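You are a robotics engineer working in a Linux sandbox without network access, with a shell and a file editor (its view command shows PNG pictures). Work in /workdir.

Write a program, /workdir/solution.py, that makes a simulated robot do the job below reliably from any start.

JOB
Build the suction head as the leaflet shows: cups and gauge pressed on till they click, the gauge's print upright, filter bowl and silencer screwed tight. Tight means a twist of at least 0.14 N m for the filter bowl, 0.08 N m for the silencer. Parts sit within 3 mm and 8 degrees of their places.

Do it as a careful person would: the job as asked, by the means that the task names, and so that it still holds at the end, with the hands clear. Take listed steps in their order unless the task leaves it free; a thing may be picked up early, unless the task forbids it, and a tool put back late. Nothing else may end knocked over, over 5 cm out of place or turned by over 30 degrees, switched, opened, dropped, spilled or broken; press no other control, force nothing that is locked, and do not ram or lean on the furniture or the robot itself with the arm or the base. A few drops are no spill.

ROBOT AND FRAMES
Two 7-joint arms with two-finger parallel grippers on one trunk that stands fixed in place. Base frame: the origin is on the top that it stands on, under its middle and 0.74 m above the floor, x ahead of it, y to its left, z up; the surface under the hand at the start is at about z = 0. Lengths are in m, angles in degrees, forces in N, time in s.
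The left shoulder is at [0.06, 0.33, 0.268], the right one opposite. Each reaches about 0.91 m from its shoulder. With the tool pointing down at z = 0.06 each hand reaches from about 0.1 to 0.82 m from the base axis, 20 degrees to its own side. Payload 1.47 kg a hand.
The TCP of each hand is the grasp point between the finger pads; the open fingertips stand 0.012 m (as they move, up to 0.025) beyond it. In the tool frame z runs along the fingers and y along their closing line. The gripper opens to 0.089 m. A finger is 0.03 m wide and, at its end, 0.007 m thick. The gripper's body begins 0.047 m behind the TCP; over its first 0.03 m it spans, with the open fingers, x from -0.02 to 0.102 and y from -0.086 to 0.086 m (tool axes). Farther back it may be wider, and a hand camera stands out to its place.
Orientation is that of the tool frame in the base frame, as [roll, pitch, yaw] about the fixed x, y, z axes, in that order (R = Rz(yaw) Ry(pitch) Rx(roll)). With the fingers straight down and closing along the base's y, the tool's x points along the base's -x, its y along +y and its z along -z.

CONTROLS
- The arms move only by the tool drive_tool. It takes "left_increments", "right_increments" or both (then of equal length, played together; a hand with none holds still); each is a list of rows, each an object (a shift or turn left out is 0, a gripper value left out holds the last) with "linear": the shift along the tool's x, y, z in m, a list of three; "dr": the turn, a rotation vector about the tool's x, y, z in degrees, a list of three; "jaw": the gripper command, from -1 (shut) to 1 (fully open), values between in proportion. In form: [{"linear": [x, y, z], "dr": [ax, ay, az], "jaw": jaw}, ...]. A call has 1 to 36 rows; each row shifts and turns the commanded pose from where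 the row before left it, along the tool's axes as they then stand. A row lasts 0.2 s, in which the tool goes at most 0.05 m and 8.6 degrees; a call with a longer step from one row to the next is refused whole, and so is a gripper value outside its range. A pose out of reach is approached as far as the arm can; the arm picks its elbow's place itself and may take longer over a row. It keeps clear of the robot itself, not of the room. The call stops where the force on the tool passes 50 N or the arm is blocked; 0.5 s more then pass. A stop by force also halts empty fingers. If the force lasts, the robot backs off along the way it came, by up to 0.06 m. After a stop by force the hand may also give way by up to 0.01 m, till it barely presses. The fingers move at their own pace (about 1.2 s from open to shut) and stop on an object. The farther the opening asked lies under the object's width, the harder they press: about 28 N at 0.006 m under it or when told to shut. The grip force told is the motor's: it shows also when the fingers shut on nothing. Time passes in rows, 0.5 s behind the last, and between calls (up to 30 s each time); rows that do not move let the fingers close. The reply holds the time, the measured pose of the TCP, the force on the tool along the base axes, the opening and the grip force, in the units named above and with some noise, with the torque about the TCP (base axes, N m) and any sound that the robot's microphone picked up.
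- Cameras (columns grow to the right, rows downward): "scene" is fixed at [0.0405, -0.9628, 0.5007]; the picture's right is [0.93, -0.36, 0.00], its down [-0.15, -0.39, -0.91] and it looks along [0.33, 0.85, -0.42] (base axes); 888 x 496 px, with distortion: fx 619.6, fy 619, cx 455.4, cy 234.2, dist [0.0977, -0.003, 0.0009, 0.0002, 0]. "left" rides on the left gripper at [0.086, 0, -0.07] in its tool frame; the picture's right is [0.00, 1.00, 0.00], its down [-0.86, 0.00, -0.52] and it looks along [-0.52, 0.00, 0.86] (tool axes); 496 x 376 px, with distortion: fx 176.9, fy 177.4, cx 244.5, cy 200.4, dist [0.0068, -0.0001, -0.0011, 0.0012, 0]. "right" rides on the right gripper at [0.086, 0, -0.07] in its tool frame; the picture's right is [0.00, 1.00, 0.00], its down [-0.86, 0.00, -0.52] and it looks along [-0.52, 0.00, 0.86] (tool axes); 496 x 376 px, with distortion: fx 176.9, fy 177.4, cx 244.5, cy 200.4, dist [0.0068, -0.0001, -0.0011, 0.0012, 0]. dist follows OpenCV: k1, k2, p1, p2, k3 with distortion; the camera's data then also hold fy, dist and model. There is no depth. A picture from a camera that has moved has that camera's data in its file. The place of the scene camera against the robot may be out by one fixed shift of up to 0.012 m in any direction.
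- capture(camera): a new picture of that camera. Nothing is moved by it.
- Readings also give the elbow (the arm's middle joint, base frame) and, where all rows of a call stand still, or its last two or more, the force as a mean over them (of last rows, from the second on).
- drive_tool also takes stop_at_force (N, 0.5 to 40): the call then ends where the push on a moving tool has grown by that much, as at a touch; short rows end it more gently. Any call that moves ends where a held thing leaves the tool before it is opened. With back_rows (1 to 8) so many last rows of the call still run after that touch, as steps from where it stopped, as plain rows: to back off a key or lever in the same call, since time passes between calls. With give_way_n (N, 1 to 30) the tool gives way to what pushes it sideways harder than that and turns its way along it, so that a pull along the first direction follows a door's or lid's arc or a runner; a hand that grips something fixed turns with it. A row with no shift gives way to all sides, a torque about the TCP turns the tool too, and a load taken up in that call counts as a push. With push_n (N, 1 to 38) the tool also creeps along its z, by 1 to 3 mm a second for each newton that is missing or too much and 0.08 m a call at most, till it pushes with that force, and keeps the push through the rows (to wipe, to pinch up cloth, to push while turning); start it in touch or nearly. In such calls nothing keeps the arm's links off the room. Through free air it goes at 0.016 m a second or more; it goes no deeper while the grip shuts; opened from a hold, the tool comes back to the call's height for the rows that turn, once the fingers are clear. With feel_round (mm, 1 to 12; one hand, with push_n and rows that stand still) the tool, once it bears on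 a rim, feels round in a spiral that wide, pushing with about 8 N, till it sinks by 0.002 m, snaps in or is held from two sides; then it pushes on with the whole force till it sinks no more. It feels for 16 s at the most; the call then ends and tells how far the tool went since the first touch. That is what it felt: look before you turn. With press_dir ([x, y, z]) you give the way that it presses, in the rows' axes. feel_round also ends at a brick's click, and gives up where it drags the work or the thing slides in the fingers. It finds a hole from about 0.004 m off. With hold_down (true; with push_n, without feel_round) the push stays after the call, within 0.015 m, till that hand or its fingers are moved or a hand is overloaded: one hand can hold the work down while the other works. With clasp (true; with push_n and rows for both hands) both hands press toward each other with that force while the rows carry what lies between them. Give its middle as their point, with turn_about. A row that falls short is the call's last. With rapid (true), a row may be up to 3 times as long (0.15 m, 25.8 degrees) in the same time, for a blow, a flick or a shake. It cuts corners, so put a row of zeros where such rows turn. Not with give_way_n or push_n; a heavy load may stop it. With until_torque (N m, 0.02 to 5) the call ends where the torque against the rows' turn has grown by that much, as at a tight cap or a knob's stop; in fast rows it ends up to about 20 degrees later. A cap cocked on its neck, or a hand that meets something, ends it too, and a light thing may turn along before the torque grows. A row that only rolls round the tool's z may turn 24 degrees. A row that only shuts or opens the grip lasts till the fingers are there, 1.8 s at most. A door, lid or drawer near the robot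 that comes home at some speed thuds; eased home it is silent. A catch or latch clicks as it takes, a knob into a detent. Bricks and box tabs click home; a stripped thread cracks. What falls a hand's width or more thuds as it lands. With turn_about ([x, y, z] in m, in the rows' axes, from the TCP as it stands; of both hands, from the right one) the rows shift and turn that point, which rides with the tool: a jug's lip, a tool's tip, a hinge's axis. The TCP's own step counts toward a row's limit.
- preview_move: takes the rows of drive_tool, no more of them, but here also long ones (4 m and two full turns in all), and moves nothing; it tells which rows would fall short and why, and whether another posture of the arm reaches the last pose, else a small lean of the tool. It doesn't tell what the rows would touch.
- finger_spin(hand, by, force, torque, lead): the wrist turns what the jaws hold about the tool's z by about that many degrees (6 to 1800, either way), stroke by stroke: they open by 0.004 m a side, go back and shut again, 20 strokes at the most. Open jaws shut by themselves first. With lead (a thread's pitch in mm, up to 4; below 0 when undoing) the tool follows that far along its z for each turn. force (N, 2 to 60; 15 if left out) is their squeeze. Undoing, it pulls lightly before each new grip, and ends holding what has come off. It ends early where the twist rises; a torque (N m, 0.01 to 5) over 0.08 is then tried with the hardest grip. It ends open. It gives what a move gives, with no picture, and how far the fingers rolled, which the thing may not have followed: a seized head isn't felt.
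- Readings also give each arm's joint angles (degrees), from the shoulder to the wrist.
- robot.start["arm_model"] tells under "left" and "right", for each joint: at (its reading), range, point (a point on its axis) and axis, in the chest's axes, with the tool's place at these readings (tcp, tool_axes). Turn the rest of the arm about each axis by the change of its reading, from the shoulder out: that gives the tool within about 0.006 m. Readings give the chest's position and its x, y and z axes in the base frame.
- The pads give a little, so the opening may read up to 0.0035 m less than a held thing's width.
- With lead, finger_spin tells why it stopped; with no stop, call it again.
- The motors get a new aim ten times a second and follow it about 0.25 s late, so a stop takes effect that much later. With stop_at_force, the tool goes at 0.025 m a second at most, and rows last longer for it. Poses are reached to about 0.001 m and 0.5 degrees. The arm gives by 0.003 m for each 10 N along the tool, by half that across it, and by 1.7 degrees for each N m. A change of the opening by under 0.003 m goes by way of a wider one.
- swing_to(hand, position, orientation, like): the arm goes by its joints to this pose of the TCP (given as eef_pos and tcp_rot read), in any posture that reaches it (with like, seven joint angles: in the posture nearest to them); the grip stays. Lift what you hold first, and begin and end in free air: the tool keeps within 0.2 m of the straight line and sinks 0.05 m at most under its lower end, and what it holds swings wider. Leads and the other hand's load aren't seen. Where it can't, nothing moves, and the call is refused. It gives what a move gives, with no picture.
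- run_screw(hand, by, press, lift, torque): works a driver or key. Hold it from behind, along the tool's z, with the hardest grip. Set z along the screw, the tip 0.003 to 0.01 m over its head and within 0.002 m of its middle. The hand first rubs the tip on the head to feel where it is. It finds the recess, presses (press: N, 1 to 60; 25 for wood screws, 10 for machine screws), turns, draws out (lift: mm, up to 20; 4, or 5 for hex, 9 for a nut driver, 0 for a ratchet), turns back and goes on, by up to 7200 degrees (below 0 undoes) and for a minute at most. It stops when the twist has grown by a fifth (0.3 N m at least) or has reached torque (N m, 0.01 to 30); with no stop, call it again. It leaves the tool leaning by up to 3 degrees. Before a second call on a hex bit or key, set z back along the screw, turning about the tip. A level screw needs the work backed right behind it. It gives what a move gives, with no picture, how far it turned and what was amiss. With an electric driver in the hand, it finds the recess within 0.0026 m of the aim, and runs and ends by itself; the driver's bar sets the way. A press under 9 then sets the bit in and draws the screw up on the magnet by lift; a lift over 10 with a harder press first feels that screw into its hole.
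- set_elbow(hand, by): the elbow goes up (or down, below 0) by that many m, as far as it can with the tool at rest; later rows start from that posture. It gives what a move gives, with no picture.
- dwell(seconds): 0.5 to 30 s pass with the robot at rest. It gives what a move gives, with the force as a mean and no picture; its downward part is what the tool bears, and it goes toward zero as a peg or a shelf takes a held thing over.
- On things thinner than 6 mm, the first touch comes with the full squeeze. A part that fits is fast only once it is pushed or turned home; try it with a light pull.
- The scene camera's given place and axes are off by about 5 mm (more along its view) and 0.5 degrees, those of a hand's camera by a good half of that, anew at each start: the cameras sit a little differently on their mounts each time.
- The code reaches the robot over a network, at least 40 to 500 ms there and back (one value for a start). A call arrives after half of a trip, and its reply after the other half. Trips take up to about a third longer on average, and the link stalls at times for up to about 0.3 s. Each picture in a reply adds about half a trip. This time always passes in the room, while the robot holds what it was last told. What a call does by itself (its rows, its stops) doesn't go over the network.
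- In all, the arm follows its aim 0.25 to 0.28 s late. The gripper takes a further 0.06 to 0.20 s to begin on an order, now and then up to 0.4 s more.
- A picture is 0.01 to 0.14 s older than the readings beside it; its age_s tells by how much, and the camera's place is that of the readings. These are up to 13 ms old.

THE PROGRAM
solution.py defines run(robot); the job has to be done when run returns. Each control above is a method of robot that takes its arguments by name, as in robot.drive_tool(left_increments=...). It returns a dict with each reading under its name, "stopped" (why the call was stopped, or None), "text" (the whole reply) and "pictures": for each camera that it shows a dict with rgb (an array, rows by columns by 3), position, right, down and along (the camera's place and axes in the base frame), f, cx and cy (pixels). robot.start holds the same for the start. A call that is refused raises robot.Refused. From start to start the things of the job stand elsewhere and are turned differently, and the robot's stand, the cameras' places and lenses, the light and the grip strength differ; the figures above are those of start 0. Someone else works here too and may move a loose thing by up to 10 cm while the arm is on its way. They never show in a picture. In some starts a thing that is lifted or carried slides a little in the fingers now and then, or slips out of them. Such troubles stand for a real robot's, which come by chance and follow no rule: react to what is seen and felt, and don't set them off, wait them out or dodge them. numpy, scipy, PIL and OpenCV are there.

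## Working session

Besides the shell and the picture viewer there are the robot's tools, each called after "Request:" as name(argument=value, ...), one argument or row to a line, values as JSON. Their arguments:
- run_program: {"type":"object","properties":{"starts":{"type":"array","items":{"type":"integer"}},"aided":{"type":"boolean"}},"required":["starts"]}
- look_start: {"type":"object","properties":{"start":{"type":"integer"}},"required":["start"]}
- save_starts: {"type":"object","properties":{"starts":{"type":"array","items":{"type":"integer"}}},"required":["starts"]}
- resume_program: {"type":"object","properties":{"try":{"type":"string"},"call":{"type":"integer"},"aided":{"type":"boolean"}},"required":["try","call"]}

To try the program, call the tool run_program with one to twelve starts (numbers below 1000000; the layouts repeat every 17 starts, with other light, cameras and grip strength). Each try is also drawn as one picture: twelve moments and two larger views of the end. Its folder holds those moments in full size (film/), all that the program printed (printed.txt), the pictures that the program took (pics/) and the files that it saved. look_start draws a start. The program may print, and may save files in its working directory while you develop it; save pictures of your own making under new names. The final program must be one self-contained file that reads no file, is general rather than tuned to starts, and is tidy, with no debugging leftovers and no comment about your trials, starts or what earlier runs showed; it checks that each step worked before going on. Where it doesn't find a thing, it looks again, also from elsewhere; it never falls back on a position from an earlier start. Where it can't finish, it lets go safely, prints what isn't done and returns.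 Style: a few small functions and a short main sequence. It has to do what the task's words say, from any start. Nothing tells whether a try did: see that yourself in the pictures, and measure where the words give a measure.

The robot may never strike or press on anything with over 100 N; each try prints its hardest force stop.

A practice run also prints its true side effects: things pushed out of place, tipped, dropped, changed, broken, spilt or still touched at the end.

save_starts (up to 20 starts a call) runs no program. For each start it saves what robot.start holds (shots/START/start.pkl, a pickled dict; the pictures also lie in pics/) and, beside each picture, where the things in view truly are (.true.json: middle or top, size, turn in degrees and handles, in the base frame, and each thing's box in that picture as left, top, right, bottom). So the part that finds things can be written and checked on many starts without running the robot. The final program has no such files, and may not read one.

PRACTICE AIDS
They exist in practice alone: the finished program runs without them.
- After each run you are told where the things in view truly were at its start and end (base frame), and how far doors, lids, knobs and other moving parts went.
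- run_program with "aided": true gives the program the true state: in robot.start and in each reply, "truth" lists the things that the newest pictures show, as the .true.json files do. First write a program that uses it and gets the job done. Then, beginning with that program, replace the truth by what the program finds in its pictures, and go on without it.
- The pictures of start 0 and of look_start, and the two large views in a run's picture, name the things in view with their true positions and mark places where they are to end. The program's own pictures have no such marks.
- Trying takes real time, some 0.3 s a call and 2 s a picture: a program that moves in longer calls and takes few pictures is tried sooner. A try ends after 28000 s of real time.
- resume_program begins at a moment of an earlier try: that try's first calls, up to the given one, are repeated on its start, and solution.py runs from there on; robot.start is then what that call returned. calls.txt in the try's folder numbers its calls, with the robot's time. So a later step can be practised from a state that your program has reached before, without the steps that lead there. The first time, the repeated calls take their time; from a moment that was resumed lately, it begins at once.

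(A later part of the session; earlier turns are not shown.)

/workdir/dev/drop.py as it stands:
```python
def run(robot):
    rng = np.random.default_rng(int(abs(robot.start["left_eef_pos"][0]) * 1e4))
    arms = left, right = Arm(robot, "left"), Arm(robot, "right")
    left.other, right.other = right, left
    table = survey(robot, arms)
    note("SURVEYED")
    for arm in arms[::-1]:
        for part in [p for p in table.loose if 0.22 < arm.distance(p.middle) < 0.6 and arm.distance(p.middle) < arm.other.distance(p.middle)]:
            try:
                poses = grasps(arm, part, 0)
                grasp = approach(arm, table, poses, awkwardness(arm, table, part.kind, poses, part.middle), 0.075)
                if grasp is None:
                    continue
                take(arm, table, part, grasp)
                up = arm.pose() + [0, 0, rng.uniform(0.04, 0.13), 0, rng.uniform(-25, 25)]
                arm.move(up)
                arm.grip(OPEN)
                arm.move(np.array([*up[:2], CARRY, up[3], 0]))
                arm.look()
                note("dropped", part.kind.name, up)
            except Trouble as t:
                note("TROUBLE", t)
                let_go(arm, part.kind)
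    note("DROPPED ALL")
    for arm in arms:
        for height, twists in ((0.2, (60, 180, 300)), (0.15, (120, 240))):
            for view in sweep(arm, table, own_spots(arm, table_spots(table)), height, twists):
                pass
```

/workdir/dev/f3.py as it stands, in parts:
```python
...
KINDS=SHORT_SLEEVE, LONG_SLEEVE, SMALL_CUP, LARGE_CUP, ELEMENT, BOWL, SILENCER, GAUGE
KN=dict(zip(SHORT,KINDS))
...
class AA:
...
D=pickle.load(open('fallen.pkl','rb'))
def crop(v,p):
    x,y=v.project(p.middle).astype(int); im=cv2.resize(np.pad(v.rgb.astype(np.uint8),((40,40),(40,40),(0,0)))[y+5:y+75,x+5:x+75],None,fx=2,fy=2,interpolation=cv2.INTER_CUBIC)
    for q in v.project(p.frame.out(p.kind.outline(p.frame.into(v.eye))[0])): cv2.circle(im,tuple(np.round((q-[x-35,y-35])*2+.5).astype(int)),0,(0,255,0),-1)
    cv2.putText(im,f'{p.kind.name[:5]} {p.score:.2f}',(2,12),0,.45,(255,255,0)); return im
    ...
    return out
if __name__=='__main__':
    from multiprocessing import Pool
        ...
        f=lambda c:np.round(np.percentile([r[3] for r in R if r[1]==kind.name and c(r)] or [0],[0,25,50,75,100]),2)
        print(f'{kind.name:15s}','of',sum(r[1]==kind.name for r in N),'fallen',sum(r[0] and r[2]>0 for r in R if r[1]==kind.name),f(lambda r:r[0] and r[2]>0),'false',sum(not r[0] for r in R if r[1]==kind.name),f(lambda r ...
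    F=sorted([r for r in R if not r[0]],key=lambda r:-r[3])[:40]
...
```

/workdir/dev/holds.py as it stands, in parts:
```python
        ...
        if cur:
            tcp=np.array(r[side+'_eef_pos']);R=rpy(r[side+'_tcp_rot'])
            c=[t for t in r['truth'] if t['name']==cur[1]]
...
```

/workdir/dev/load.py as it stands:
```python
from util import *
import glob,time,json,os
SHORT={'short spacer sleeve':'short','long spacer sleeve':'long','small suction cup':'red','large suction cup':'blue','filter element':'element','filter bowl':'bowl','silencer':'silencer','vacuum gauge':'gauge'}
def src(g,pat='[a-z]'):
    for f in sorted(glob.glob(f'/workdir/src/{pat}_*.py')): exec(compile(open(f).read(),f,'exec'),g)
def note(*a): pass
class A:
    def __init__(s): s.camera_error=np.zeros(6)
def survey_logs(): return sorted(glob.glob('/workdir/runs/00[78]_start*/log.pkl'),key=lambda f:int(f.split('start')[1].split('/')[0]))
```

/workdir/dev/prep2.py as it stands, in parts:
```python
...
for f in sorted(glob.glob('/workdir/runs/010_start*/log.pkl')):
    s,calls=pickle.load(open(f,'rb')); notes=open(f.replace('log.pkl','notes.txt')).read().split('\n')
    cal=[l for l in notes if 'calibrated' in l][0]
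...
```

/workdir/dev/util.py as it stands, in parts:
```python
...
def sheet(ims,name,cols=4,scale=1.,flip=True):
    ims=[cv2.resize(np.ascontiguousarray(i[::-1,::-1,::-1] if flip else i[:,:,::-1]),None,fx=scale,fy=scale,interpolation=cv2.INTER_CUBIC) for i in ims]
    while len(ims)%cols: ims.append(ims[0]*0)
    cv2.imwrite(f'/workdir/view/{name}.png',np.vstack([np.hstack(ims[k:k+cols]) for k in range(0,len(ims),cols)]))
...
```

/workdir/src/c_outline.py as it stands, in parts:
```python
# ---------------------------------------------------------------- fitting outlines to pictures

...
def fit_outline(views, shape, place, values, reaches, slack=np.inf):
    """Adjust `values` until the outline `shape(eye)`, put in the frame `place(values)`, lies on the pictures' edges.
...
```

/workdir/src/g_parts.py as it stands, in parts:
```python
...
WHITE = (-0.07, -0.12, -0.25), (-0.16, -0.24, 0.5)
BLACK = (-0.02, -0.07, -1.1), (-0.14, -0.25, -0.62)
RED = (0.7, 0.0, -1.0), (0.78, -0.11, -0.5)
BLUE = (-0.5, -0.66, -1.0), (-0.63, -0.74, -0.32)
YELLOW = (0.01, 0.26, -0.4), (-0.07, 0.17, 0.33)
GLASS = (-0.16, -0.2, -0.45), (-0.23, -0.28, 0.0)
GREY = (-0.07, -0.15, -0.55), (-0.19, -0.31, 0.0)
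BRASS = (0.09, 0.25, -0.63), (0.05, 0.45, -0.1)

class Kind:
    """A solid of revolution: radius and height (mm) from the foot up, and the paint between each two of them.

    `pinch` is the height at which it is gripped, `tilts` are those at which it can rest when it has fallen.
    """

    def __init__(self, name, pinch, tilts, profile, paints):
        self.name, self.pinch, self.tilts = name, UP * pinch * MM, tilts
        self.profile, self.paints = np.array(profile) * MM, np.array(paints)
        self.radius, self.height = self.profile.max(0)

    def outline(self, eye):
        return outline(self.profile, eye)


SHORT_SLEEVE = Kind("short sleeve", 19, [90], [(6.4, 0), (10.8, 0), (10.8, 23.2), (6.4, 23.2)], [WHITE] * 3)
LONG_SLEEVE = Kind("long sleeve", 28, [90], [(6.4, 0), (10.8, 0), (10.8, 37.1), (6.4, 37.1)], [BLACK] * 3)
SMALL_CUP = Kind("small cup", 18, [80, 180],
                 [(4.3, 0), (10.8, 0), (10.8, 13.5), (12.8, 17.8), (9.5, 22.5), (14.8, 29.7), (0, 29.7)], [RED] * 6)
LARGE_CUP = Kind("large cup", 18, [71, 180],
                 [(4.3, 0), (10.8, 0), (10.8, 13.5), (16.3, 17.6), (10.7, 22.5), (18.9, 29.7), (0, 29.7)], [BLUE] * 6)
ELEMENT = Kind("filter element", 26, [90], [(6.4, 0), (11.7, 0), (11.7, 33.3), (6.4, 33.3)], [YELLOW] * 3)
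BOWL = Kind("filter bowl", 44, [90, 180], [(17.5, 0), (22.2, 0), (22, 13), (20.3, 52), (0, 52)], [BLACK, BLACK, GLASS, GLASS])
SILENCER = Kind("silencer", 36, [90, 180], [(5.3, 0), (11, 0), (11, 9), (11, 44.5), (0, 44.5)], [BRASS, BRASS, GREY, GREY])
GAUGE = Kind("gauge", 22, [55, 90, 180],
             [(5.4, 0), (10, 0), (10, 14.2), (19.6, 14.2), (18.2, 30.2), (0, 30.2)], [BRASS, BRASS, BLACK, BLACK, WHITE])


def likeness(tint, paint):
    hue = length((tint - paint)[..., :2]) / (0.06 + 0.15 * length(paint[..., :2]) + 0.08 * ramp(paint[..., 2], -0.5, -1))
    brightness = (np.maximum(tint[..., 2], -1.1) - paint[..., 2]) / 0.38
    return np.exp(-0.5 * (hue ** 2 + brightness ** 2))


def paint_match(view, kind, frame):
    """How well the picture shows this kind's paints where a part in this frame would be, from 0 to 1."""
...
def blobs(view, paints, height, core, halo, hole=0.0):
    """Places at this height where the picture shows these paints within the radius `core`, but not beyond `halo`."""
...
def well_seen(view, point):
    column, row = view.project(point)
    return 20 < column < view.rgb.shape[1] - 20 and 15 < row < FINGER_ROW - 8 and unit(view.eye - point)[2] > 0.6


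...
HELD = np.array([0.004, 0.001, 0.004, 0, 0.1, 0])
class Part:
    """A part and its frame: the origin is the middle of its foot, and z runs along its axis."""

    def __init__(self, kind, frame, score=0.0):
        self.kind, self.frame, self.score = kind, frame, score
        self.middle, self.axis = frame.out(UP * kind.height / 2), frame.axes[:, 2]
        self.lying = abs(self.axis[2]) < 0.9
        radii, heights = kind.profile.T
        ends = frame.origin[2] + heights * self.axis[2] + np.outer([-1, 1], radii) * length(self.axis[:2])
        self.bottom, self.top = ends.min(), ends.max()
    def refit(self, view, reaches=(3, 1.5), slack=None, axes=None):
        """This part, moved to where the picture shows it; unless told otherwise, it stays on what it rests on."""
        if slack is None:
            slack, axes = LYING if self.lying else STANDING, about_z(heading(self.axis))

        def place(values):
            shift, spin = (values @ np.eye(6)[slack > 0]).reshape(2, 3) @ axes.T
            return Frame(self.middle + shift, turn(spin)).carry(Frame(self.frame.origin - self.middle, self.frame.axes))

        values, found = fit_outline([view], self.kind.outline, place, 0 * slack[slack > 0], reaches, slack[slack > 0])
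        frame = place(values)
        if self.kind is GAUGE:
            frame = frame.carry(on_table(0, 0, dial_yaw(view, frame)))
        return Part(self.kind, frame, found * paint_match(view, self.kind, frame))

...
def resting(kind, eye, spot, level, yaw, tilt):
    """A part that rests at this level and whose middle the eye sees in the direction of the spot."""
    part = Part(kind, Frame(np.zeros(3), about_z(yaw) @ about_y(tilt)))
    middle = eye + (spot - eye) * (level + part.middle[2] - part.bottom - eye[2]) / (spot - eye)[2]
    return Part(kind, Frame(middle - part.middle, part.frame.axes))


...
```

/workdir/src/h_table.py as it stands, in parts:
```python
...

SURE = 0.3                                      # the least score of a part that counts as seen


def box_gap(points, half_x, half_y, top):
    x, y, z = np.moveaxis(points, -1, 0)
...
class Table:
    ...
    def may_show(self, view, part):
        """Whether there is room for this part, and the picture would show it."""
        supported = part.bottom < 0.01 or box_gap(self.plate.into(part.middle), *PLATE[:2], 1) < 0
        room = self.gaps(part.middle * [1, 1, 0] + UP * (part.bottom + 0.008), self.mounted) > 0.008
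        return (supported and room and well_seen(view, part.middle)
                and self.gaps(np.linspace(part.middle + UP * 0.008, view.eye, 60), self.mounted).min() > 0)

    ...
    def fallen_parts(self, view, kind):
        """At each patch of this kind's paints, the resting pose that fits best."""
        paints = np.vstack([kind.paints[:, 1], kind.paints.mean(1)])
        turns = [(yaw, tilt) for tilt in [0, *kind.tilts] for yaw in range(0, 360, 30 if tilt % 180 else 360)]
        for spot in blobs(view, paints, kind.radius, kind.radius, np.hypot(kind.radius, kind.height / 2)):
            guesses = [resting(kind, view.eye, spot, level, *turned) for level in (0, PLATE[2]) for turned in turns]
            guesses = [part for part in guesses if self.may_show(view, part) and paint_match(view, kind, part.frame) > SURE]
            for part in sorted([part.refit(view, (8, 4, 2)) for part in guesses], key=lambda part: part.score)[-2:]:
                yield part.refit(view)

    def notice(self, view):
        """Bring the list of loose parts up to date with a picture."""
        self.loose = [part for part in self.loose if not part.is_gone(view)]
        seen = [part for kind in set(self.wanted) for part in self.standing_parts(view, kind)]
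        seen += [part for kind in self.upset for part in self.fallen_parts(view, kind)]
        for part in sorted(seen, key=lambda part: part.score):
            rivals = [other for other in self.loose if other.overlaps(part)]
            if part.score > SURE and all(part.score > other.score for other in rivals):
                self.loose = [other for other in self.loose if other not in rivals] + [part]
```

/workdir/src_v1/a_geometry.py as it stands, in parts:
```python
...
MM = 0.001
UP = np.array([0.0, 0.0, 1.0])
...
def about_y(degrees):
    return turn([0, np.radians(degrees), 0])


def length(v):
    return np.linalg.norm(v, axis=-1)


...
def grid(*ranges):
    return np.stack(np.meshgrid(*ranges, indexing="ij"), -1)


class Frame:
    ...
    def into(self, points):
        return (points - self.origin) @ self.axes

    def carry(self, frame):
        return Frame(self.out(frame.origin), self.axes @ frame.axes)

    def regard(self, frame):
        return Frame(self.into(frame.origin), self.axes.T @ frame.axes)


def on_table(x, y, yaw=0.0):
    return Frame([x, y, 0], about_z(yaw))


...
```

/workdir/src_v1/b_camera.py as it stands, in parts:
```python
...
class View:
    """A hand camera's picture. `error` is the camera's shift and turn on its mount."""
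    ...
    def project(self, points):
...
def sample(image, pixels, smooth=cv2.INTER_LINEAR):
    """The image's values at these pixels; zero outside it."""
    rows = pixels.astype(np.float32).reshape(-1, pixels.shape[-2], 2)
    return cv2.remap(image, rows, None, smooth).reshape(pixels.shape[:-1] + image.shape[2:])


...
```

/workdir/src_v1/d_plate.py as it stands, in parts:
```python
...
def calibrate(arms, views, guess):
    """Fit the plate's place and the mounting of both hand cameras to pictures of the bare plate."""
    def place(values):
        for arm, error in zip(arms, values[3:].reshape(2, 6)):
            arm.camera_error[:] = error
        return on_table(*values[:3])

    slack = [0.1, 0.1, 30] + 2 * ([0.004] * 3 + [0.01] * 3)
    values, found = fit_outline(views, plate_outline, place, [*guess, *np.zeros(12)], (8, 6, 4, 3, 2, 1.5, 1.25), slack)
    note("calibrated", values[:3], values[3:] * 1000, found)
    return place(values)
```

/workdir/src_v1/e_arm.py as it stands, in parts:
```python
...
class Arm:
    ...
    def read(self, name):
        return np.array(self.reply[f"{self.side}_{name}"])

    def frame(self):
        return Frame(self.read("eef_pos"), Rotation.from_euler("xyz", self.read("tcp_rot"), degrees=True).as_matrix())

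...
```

View /workdir/view/false.png

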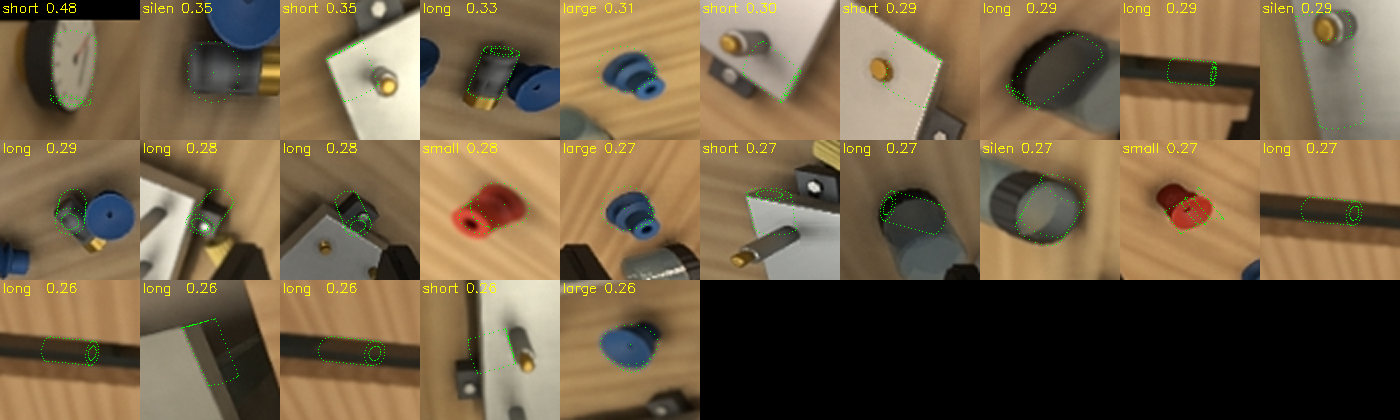

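```bash
cd /workdir/dev; cat > f4.py <<'E'
from f3 import *
def work(k):
    d=D[k]
    views=[View(p,d['err'][int(c=='right')]) for c,p in d['pics']]
    T=Table(on_table(*d['plate']),on_table(*d['leaf']),[AA(.33),AA(-.33)])
    out=[];n={}
    for v in views:
        for t in d['truth']:
            kind=KN[t['name']];c=np.array(t['centre'])
            if t['tilt']>3 and kind is not LONG_SLEEVE and T.may_show(v,Part(kind,Frame(c*[1,1,0]))):
                ps=[p for p in T.fallen_parts(v,kind) if length(p.middle-c)<.02]
                p=max(ps,key=lambda p:p.score,default=None)
                ok=p is not None and p.score>.35 and length(p.middle-c)<.006 and abs(np.degrees(np.arccos(np.clip(p.axis[2],-1,1)))-t['tilt'])<5
                n.setdefault(kind.name,[]).append(ok)
                if not ok:
                    paints = np.vstack([kind.paints[:, 1], kind.paints.mean(1)])
                    b=blobs(v, paints, kind.radius, kind.radius, np.hypot(kind.radius, kind.height / 2))
                    im=crop(v,p or Part(kind,Frame(c*[1,1,0]))); cv2.putText(im,f"blob {min(length((b-c)[:,:2]),default=1)*1000:.0f} d{length(v.eye-c)*1000:.0f}",(2,134),0,.45,(255,255,0)); out.append(im)
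    return out,n
if __name__=='__main__':
    from multiprocessing import Pool
    cv2.setNumThreads(1)
    R=Pool(2).map(work,list(D))
    for kind in KINDS:
        x=sum([r[1].get(kind.name,[]) for r in R],[]); print(kind.name,sum(x),len(x))
    sheet(sum([r[0] for r in R],[])[:50],'miss',cols=10,flip=False)
E
time OMP_NUM_THREADS=1 OPENBLAS_NUM_THREADS=1 timeout 560 python f4.py
```

```text
short sleeve 6 6
long sleeve 0 0
small cup 23 29
large cup 37 45
filter element 7 12
filter bowl 8 10
silencer 10 17
gauge 18 23
real	0m36.620s
user	1m10.943s
sys	0m0.436s
```

View /workdir/view/miss.png

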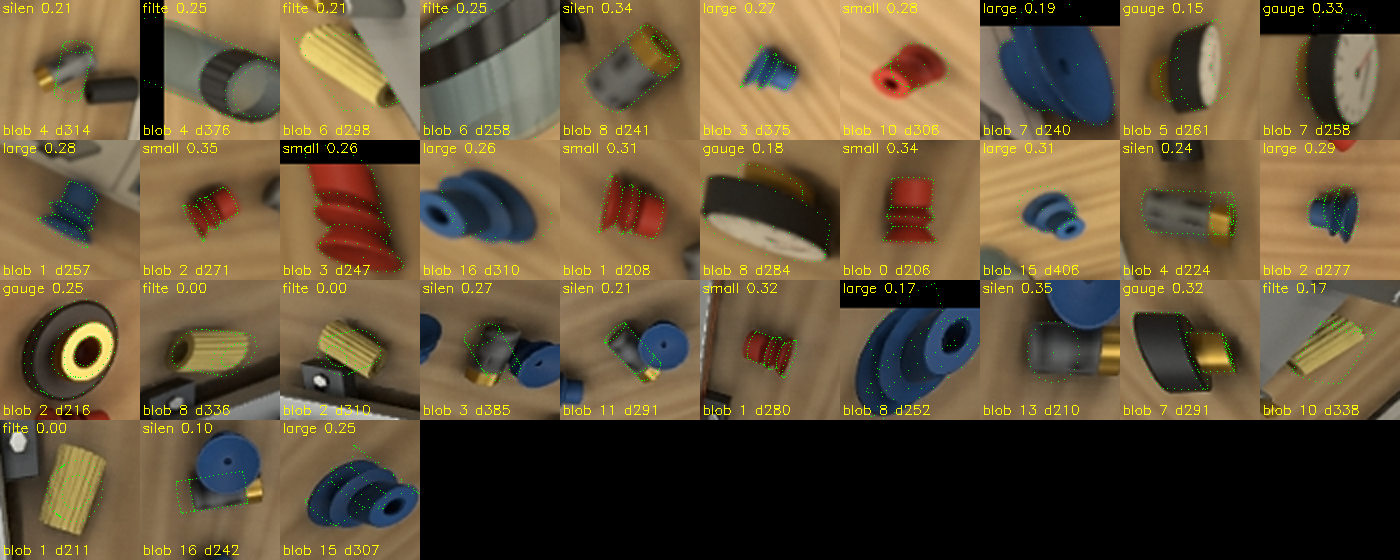

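```bash
cd /workdir/dev; cat > f5.py <<'E'
from f3 import *
for k,d in D.items():
    views=[View(p,d['err'][int(c=='right')]) for c,p in d['pics']]
    T=Table(on_table(*d['plate']),on_table(*d['leaf']),[AA(.33),AA(-.33)])
    for t in d['truth']:
        kind=KN[t['name']];c=np.array(t['centre'])
        if t['tilt']>3 and kind in (ELEMENT,):
            for v in views:
                p=resting(kind,v.eye,c,0,t['yaw']-90,90)
                if well_seen(v,c):
                    q=p.refit(v); tint=sample(v.tint,v.project(c+grid(*[np.arange(-5,6)*.001]*2,[.008]).reshape(-1,3))).mean(0)
                    print(k,T.may_show(v,p),f'paint {paint_match(v,kind,p.frame):.2f} score {q.score:.2f} d {length(v.eye-c):.2f}',np.round(tint,2))
E
python f5.py
```

```text
1 False paint 0.78 score 0.66 d 0.27 [-0.05  0.23  0.21]
1 True paint 0.69 score 0.33 d 0.30 [-0.07  0.19  0.22]
1 False paint 0.72 score 0.59 d 0.23 [-0.06  0.24  0.34]
1 True paint 0.79 score 0.74 d 0.24 [-0.05  0.23  0.25]
7 True paint 0.74 score 0.62 d 0.34 [-0.07  0.24  0.3 ]
7 True paint 0.75 score 0.43 d 0.21 [-0.07  0.23  0.34]
7 True paint 0.65 score 0.55 d 0.31 [-0.06  0.26  0.27]
7 False paint 0.69 score 0.57 d 0.37 [-0.07  0.23  0.24]
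7 True paint 0.71 score 0.56 d 0.29 [-0.07  0.25  0.24]
7 False paint 0.52 score 0.21 d 0.34 [-0.07  0.22  0.2 ]
7 True paint 0.73 score 0.62 d 0.21 [-0.07  0.24  0.35]
7 True paint 0.73 score 0.60 d 0.25 [-0.06  0.25  0.24]
```

```bash
cd /workdir; python - <<'E'
p='/workdir/src/g_parts.py'
s=open(p).read()
a=s.index('class Kind:'); b=s.index('def likeness')
s=s[:a]+'''class Kind:
    """A solid of revolution: radius and height (mm) from the foot up, and the paint between each two of them.

    It is gripped at the height `pinch`, can rest at `tilts` when it has fallen, and counts as seen if it fits by `sure`.
    """

    def __init__(self, name, pinch, tilts, sure, paints, profile):
        self.name, self.pinch, self.tilts, self.sure = name, UP * pinch * MM, tilts, sure
        self.paints, self.profile = np.array(paints), np.array(profile) * MM
        self.radius, self.height = self.profile.max(0)


SHORT_SLEEVE = Kind("short sleeve", 19, [90], 0.38, [WHITE] * 3, [(6.4, 0), (10.8, 0), (10.8, 23.2), (6.4, 23.2)])
LONG_SLEEVE = Kind("long sleeve", 28, [90], 0.38, [BLACK] * 3, [(6.4, 0), (10.8, 0), (10.8, 37.1), (6.4, 37.1)])
ELEMENT = Kind("filter element", 26, [90], 0.3, [YELLOW] * 3, [(6.4, 0), (11.7, 0), (11.7, 33.3), (6.4, 33.3)])
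SMALL_CUP = Kind("small cup", 18, [80, 180], 0.25, [RED] * 6,
                 [(4.3, 0), (10.8, 0), (10.8, 13.5), (12.8, 17.8), (9.5, 22.5), (14.8, 29.7), (0, 29.7)])
LARGE_CUP = Kind("large cup", 18, [71, 180], 0.25, [BLUE] * 6,
                 [(4.3, 0), (10.8, 0), (10.8, 13.5), (16.3, 17.6), (10.7, 22.5), (18.9, 29.7), (0, 29.7)])
BOWL = Kind("filter bowl", 44, [90, 180], 0.28, [BLACK, BLACK, GLASS, GLASS],
            [(17.5, 0), (22.2, 0), (22, 13), (20.3, 52), (0, 52)])
SILENCER = Kind("silencer", 36, [90, 180], 0.28, [BRASS, BRASS, GREY, GREY],
                [(5.3, 0), (11, 0), (11, 9), (11, 44.5), (0, 44.5)])
GAUGE = Kind("gauge", 22, [55, 90, 180], 0.28, [BRASS, BRASS, BLACK, BLACK, WHITE],
             [(5.4, 0), (10, 0), (10, 14.2), (19.6, 14.2), (18.2, 30.2), (0, 30.2)])


'''+s[b:]
s=s.replace("fit_outline([view], self.kind.outline, place, 0 * slack[slack > 0], reaches, slack[slack > 0])","fit_outline([view], lambda eye: outline(self.kind.profile, eye), place,\n                                    0 * slack[slack > 0], reaches, slack[slack > 0])")
s=s.replace("found * paint_match(view, self.kind, frame))","found * paint_match(view, self.kind, frame) / self.kind.sure)")
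s=s.replace('''z runs along its axis."""''','''z runs along its axis. A score over 1 means seen."""''')
open(p,'w').write(s)
p='/workdir/src/h_table.py'
s=open(p).read()
s=s.replace("SURE = 0.3                                      # the least score of a part that counts as seen\n\n\n","")
s=s.replace("part.frame) > SURE]","part.frame) > 0.3]").replace("part.score > SURE","part.score > 1").replace("self.mounted) > 0.008","self.mounted) > 0.004")
open(p,'w').write(s)
E
cd dev; sed -i 's/p.kind.outline(p.frame.into(v.eye))/outline(p.kind.profile,p.frame.into(v.eye))/' f3.py; cat > det3.py <<'E'
from f3 import *
SV=pickle.load(open('survey.pkl','rb'))
def work(k):
    d=SV[k]
    views=[View(p,d['err'][int(c=='right')]) for c,p in d['pics']]
    T=Table(on_table(*d['plate']),on_table(*d['leaf']),[AA(.33),AA(-.33)])
    for v in views: T.notice(v)
    out=[];used=[];sc=[]
    for t in d['truth']:
        if t['name'] not in KN: continue
        c=np.array(t['centre']); m=[p for p in T.loose if p.kind is KN[t['name']] and length(p.middle-c)<.006]
        if not m: out.append(f"  {k} MISSED {SHORT[t['name']]} {c}")
        else: used.append(m[0]); sc.append((t['name'],m[0].score,length((m[0].middle-c)[:2])))
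    out+=[f"  {k} FALSE {p.kind.name} {np.round(p.middle,3)} {p.score:.2f}" for p in T.loose if p not in used]
    return out,sc
if __name__=='__main__':
    from multiprocessing import Pool
    cv2.setNumThreads(1)
    R=Pool(2).map(work,list(SV))
    print('\n'.join(sum([r[0] for r in R],[])))
    sc=sum([r[1] for r in R],[])
    for n in KN: print(n,np.round(np.percentile([s[1] for s in sc if s[0]==n],[0,10,50,100]),2),'err',np.round(1000*np.max([s[2] for s in sc if s[0]==n]),1))
E
python -c "
import pickle;d=pickle.load(open('survey.pkl','rb'))[1];print({k:(type(v),np.shape(v) if k not in('pics','truth') else type(v[0])) for k,v in d.items()});print(type(d['pics'][0][0]),d['truth'][0] if isinstance(d['truth'],list) else list(d['truth'].items())[0])"; time OMP_NUM_THREADS=1 OPENBLAS_NUM_THREADS=1 timeout 560 python det3.py
```

```text
Traceback (most recent call last):
  File "<string>", line 2, in <module>
    import pickle;d=pickle.load(open('survey.pkl','rb'))[1];print({k:(type(v),np.shape(v) if k not in('pics','truth') else type(v[0])) for k,v in d.items()});print(type(d['pics'][0][0]),d['truth'][0] if isinstance(d['truth'],list) else list(d['truth'].items())[0])
                                                                              ^^
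NameError: name 'np' is not defined
multiprocessing.pool.RemoteTraceback: 
"""
Traceback (most recent call last):
  File "/workdir/dev/det3.py", line 5, in work
    views=[View(p,d['err'][int(c=='right')]) for c,p in d['pics']]
                  ~~~~~~~~^^^^^^^^^^^^^^^^^
KeyError: 0
"""

The above exception was the direct cause of the following exception:

Traceback (most recent call last):
  File "/workdir/dev/det3.py", line 19, in <module>
    R=Pool(2).map(work,list(SV))
KeyError: 0

real	0m0.439s
user	0m0.311s
sys	0m0.139s
```

```bash
cd /workdir/dev; head -14 det2.py | cut -c1-200
```

```text
from load import *
src(globals())
D=pickle.load(open('survey.pkl','rb'));K=dict(zip(SHORT,KINDS))
class S: 
    def __init__(s,y): s.shoulder=np.array([.06,y])
T={k.name:[] for k in KINDS};Fa={k.name:[] for k in KINDS};dial=[]
for n,d in D.items():
    tb=Table(Frame(*d['plate']),on_table(*d['leaf']),[S(.33),S(-.33)]);t0=time.time()
    for h,p in d['pics']:
        v=View(p,d['err'][h]);tb.notice(v)
        for q in tb.standing_parts(v):
            m=[t for t in d['truth'] if K[t['name']] is q.kind and length(q.middle[:2]-t['centre'][:2])<.008]
            (T if m else Fa)[q.kind.name].append((q.score,n,any(length(q.middle[:2]-t['centre'][:2])<.03 for t in d['truth'])))
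            if m and q.kind is GAUGE: dial.append(wrap(heading(q.frame.axes[:,0])-m[0]['yaw']))
```

```bash
cd /workdir/dev; sed -i "s/d\['err'\]\[int(c=='right')\]/d['err'][c]/; s/on_table(\*d\['plate'\])/Frame(*d['plate'])/" det3.py; time OMP_NUM_THREADS=1 OPENBLAS_NUM_THREADS=1 timeout 560 python det3.py
```

```text
  3 FALSE silencer [ 0.301 -0.087  0.022] 1.03
  15 FALSE silencer [ 0.303 -0.087  0.022] 1.01
  16 FALSE silencer [ 0.303 -0.089  0.022] 1.07
short spacer sleeve [1.78 1.97 2.12 2.36] err 1.5
long spacer sleeve [1.86 1.98 2.14 2.29] err 1.6
small suction cup [2.33 2.46 2.72 2.96] err 1.6
large suction cup [1.49 2.67 3.   3.42] err 2.3
filter element [2.11 2.21 2.51 2.94] err 1.0
filter bowl [1.64 1.75 2.04 2.52] err 2.6
silencer [2.04 2.12 2.23 2.44] err 1.5
vacuum gauge [2.22 2.46 2.69 2.81] err 1.9
real	0m49.607s
user	1m34.320s
sys	0m3.407s
```

```bash
cd /workdir; sed -i 's/Kind("silencer", 36, \[90, 180\], 0.28/Kind("silencer", 36, [90, 180], 0.3/; s/unit(view.eye - point)\[2\] > 0.6/unit(view.eye - point)[2] > 0.5/' src/g_parts.py; cd dev; cat > h1.py <<'E'
from f3 import *
import re
# in-hand fits against the truth
R=[]
for f in sorted(glob.glob('/workdir/runs/009_start*/log.pkl')):
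    s,calls=pickle.load(open(f,'rb')); notes=open(f.replace('log.pkl','notes.txt')).read().split('\n')
    cal=[l for l in notes if 'calibrated' in l][0]; err=np.array(eval(re.findall(r'\[.*?\]',cal)[1])).reshape(2,6)/1000
    for j,l in enumerate(notes):
        if ' hold ' not in l: continue
        i=int(l.split()[0])-1; side=calls[i][1]['camera']; r=calls[i-1][2]
        cl=notes[j-2]; name=re.search(r'close (.*) \[',cl.split(' score')[0]).group(1); kind=[k for k in KINDS if k.name==name][0]
        foot=np.array(eval(re.findall(r'\[.*?\]',cl)[0]))/1000
        g=calls[int(notes[j-1].split()[0])-1][2]
        F=lambda r:Frame(r[side+'_eef_pos'],rpy(r[side+'_tcp_rot']))
        hold=F(g).regard(Frame(foot)); hold.origin[1]=0
        tool=F(r); t=min([t for t in r['truth'] if KN.get(t['name']) is kind],key=lambda t:length(t['centre']-tool.origin))
        R.append((kind,View(calls[i][2]['pictures'][side],err[int(side=='right')]),tool,hold,np.array(t['centre']),t['tilt']))
def test(label,slack,reaches,shift=np.zeros(3),tilt=0):
    print(label)
    for kind in KINDS:
        E=[]
        for k,v,tool,hold,c,tl in R:
            if k is not kind: continue
            p=Part(kind,tool.carry(Frame(hold.origin+shift,about_y(tilt)@hold.axes)))
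            q=p.refit(v,reaches,slack,tool.axes) if reaches else p
            a=q.axis@tool.axes
            if tl<2: E.append([*((q.middle-c)@tool.axes*1000),np.degrees(np.arctan2(-a[0],-a[2])),q.score])
        E=np.array(E); print(f'  {kind.name:15s}',len(E),'mean',np.round(E.mean(0),1),'sd',np.round(E.std(0),1),'max',np.round(abs(E).max(0)[:4],1),'min score',E[:,4].min().round(2))
if __name__=='__main__':
    test('prior',HELD,None)
    test('4,2,1.25',HELD,(4,2,1.25))
    test('8,4,2,1.25 from 5 mm, 8 deg off',HELD,(8,4,2,1.25),np.array([.002,0,.005]),8)
E
time python h1.py
```

```text
prior
  short sleeve    14 mean [-0.1 -0.   0.2  0.   0. ] sd [0.7 0.4 0.3 0.1 0. ] max [1.4 0.8 0.6 0.4] min score 0.0
  long sleeve     30 mean [-0.1 -0.   0.3 -0.1  0. ] sd [0.7 0.2 0.6 0.2 0. ] max [1.8 0.5 2.9 0.4] min score 0.0
  small cup       16 mean [ 0.1  0.1  0.4 -0.   0. ] sd [0.5 0.4 0.3 0.2 0. ] max [1.  0.7 1.  0.4] min score 0.0
  large cup       30 mean [ 0.1 -0.   0.1  0.   0. ] sd [0.7 0.4 0.3 0.2 0. ] max [2.3 0.8 0.8 0.4] min score 0.0
  filter element  7 mean [ 0.4  0.2 -0.1 -0.   0. ] sd [0.3 0.2 0.4 0.1 0. ] max [1.  0.5 0.7 0.2] min score 0.0
  filter bowl     7 mean [-0.4 -0.2  0.5 -0.2  0. ] sd [0.5 0.3 0.3 0.1 0. ] max [1.6 0.6 1.  0.4] min score 0.0
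  silencer        8 mean [ 0.2 -0.1  0.6 -0.   0. ] sd [0.4 0.3 0.3 0.2 0. ] max [1.  0.8 1.1 0.3] min score 0.0
  gauge           8 mean [ 0.4 -0.1 -0.2  0.1  0. ] sd [0.3 0.3 0.3 0.1 0. ] max [0.8 0.5 0.6 0.3] min score 0.0
4,2,1.25
  short sleeve    14 mean [-0.5  0.3  0.3 -1.3  0.6] sd [0.6 0.5 0.4 0.5 0.1] max [1.7 1.3 1.1 2. ] min score 0.43
  long sleeve     30 mean [-0.6  0.1  0.5 -0.5  1.1] sd [0.7 0.5 0.7 0.5 0.2] max [2.4 1.1 2.2 1.5] min score 0.72
  small cup       16 mean [ 0.3  0.2 -0.4 -1.9  1. ] sd [0.3 0.6 0.6 0.4 0.1] max [0.7 1.4 1.7 2.7] min score 0.85
  large cup       30 mean [-0.1  0.1 -0.3 -1.7  0.8] sd [0.6 0.5 0.5 1.8 0.2] max [ 2.3  1.   1.5 11. ] min score 0.38
  filter element  7 mean [-0.1  0.6  0.5 -1.   1.2] sd [0.3 0.2 0.5 0.5 0.1] max [0.5 0.8 1.4 1.8] min score 0.92
  filter bowl     7 mean [-0.8  0.1  0.5  0.5  1.1] sd [0.5 0.6 1.  0.4 0.1] max [1.5 0.9 1.7 1. ] min score 0.89
  silencer        8 mean [-0.9  0.1  1.4 -1.2  0.6] sd [0.5 0.5 0.7 1.  0.1] max [2.  0.8 2.8 2.7] min score 0.41
  gauge           8 mean [ 0.1  0.1  0.1 -1.2  1.1] sd [1.1 0.6 0.7 2.4 0.2] max [1.8 1.2 1.2 4.5] min score 0.85
8,4,2,1.25 from 5 mm, 8 deg off
  short sleeve    14 mean [-0.5  0.3  0.3 -1.3  0.6] sd [0.6 0.5 0.4 0.5 0.1] max [1.7 1.3 1.2 2. ] min score 0.43
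  long sleeve     30 mean [-0.6  0.1  0.6 -0.4  1.1] sd [0.8 0.5 0.8 0.6 0.2] max [2.6 1.1 2.3 1.6] min score 0.72
  small cup       16 mean [-6.4  0.3 11.   6.6  0.8] sd [3.4 0.7 3.6 4.9 0.1] max [11.5  1.5 15.3 12.7] min score 0.49
  large cup       30 mean [-5.1  0.2 10.   6.7  0.6] sd [3.4 0.6 3.1 3.7 0.2] max [11.5  1.4 16.7 17.4] min score 0.3
  filter element  7 mean [-0.4  0.6  0.8 -0.7  1.2] sd [0.5 0.2 0.6 0.5 0.1] max [1.3 0.8 1.7 1.6] min score 0.92
  filter bowl     7 mean [-1.3  0.1  1.   1.8  1.1] sd [0.6 0.6 0.5 1.6 0.2] max [2.2 0.9 1.7 5.5] min score 0.86
  silencer        8 mean [-0.2  0.   5.7  3.6  0.6] sd [0.7 0.5 2.8 4.1 0.2] max [ 1.5  0.9 10.5 11.9] min score 0.44
  gauge           8 mean [-0.8  0.1  1.9 -0.7  1.2] sd [0.8 0.6 0.9 3.9 0.2] max [1.9 1.1 3.2 5.1] min score 0.77
real	0m5.272s
user	0m4.982s
sys	0m0.476s
```

```bash
cd /workdir/dev; cat > h2.py <<'E'
from h1 import *
ims=[]
for kind in KINDS:
    for k,v,tool,hold,c,tl in [r for r in R if r[0] is kind][1:6:4]:
        p=Part(kind,tool.carry(hold))
        im=cv2.resize(v.rgb.astype(np.uint8)[170:280,195:295],None,fx=3.4,fy=3.4,interpolation=cv2.INTER_CUBIC)
        im=(255*(im/255.)**.7).astype(np.uint8)
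        for q in v.project(p.frame.out(outline(p.kind.profile,p.frame.into(v.eye))[0])): cv2.circle(im,tuple(np.round((q-[195,170])*3.4+1.2).astype(int)),1,(0,255,0),-1)
        ims.append(im)
sheet(ims,'hold',cols=4,flip=False,scale=.9)
E
python h2.py
```

```text
(no output)
```

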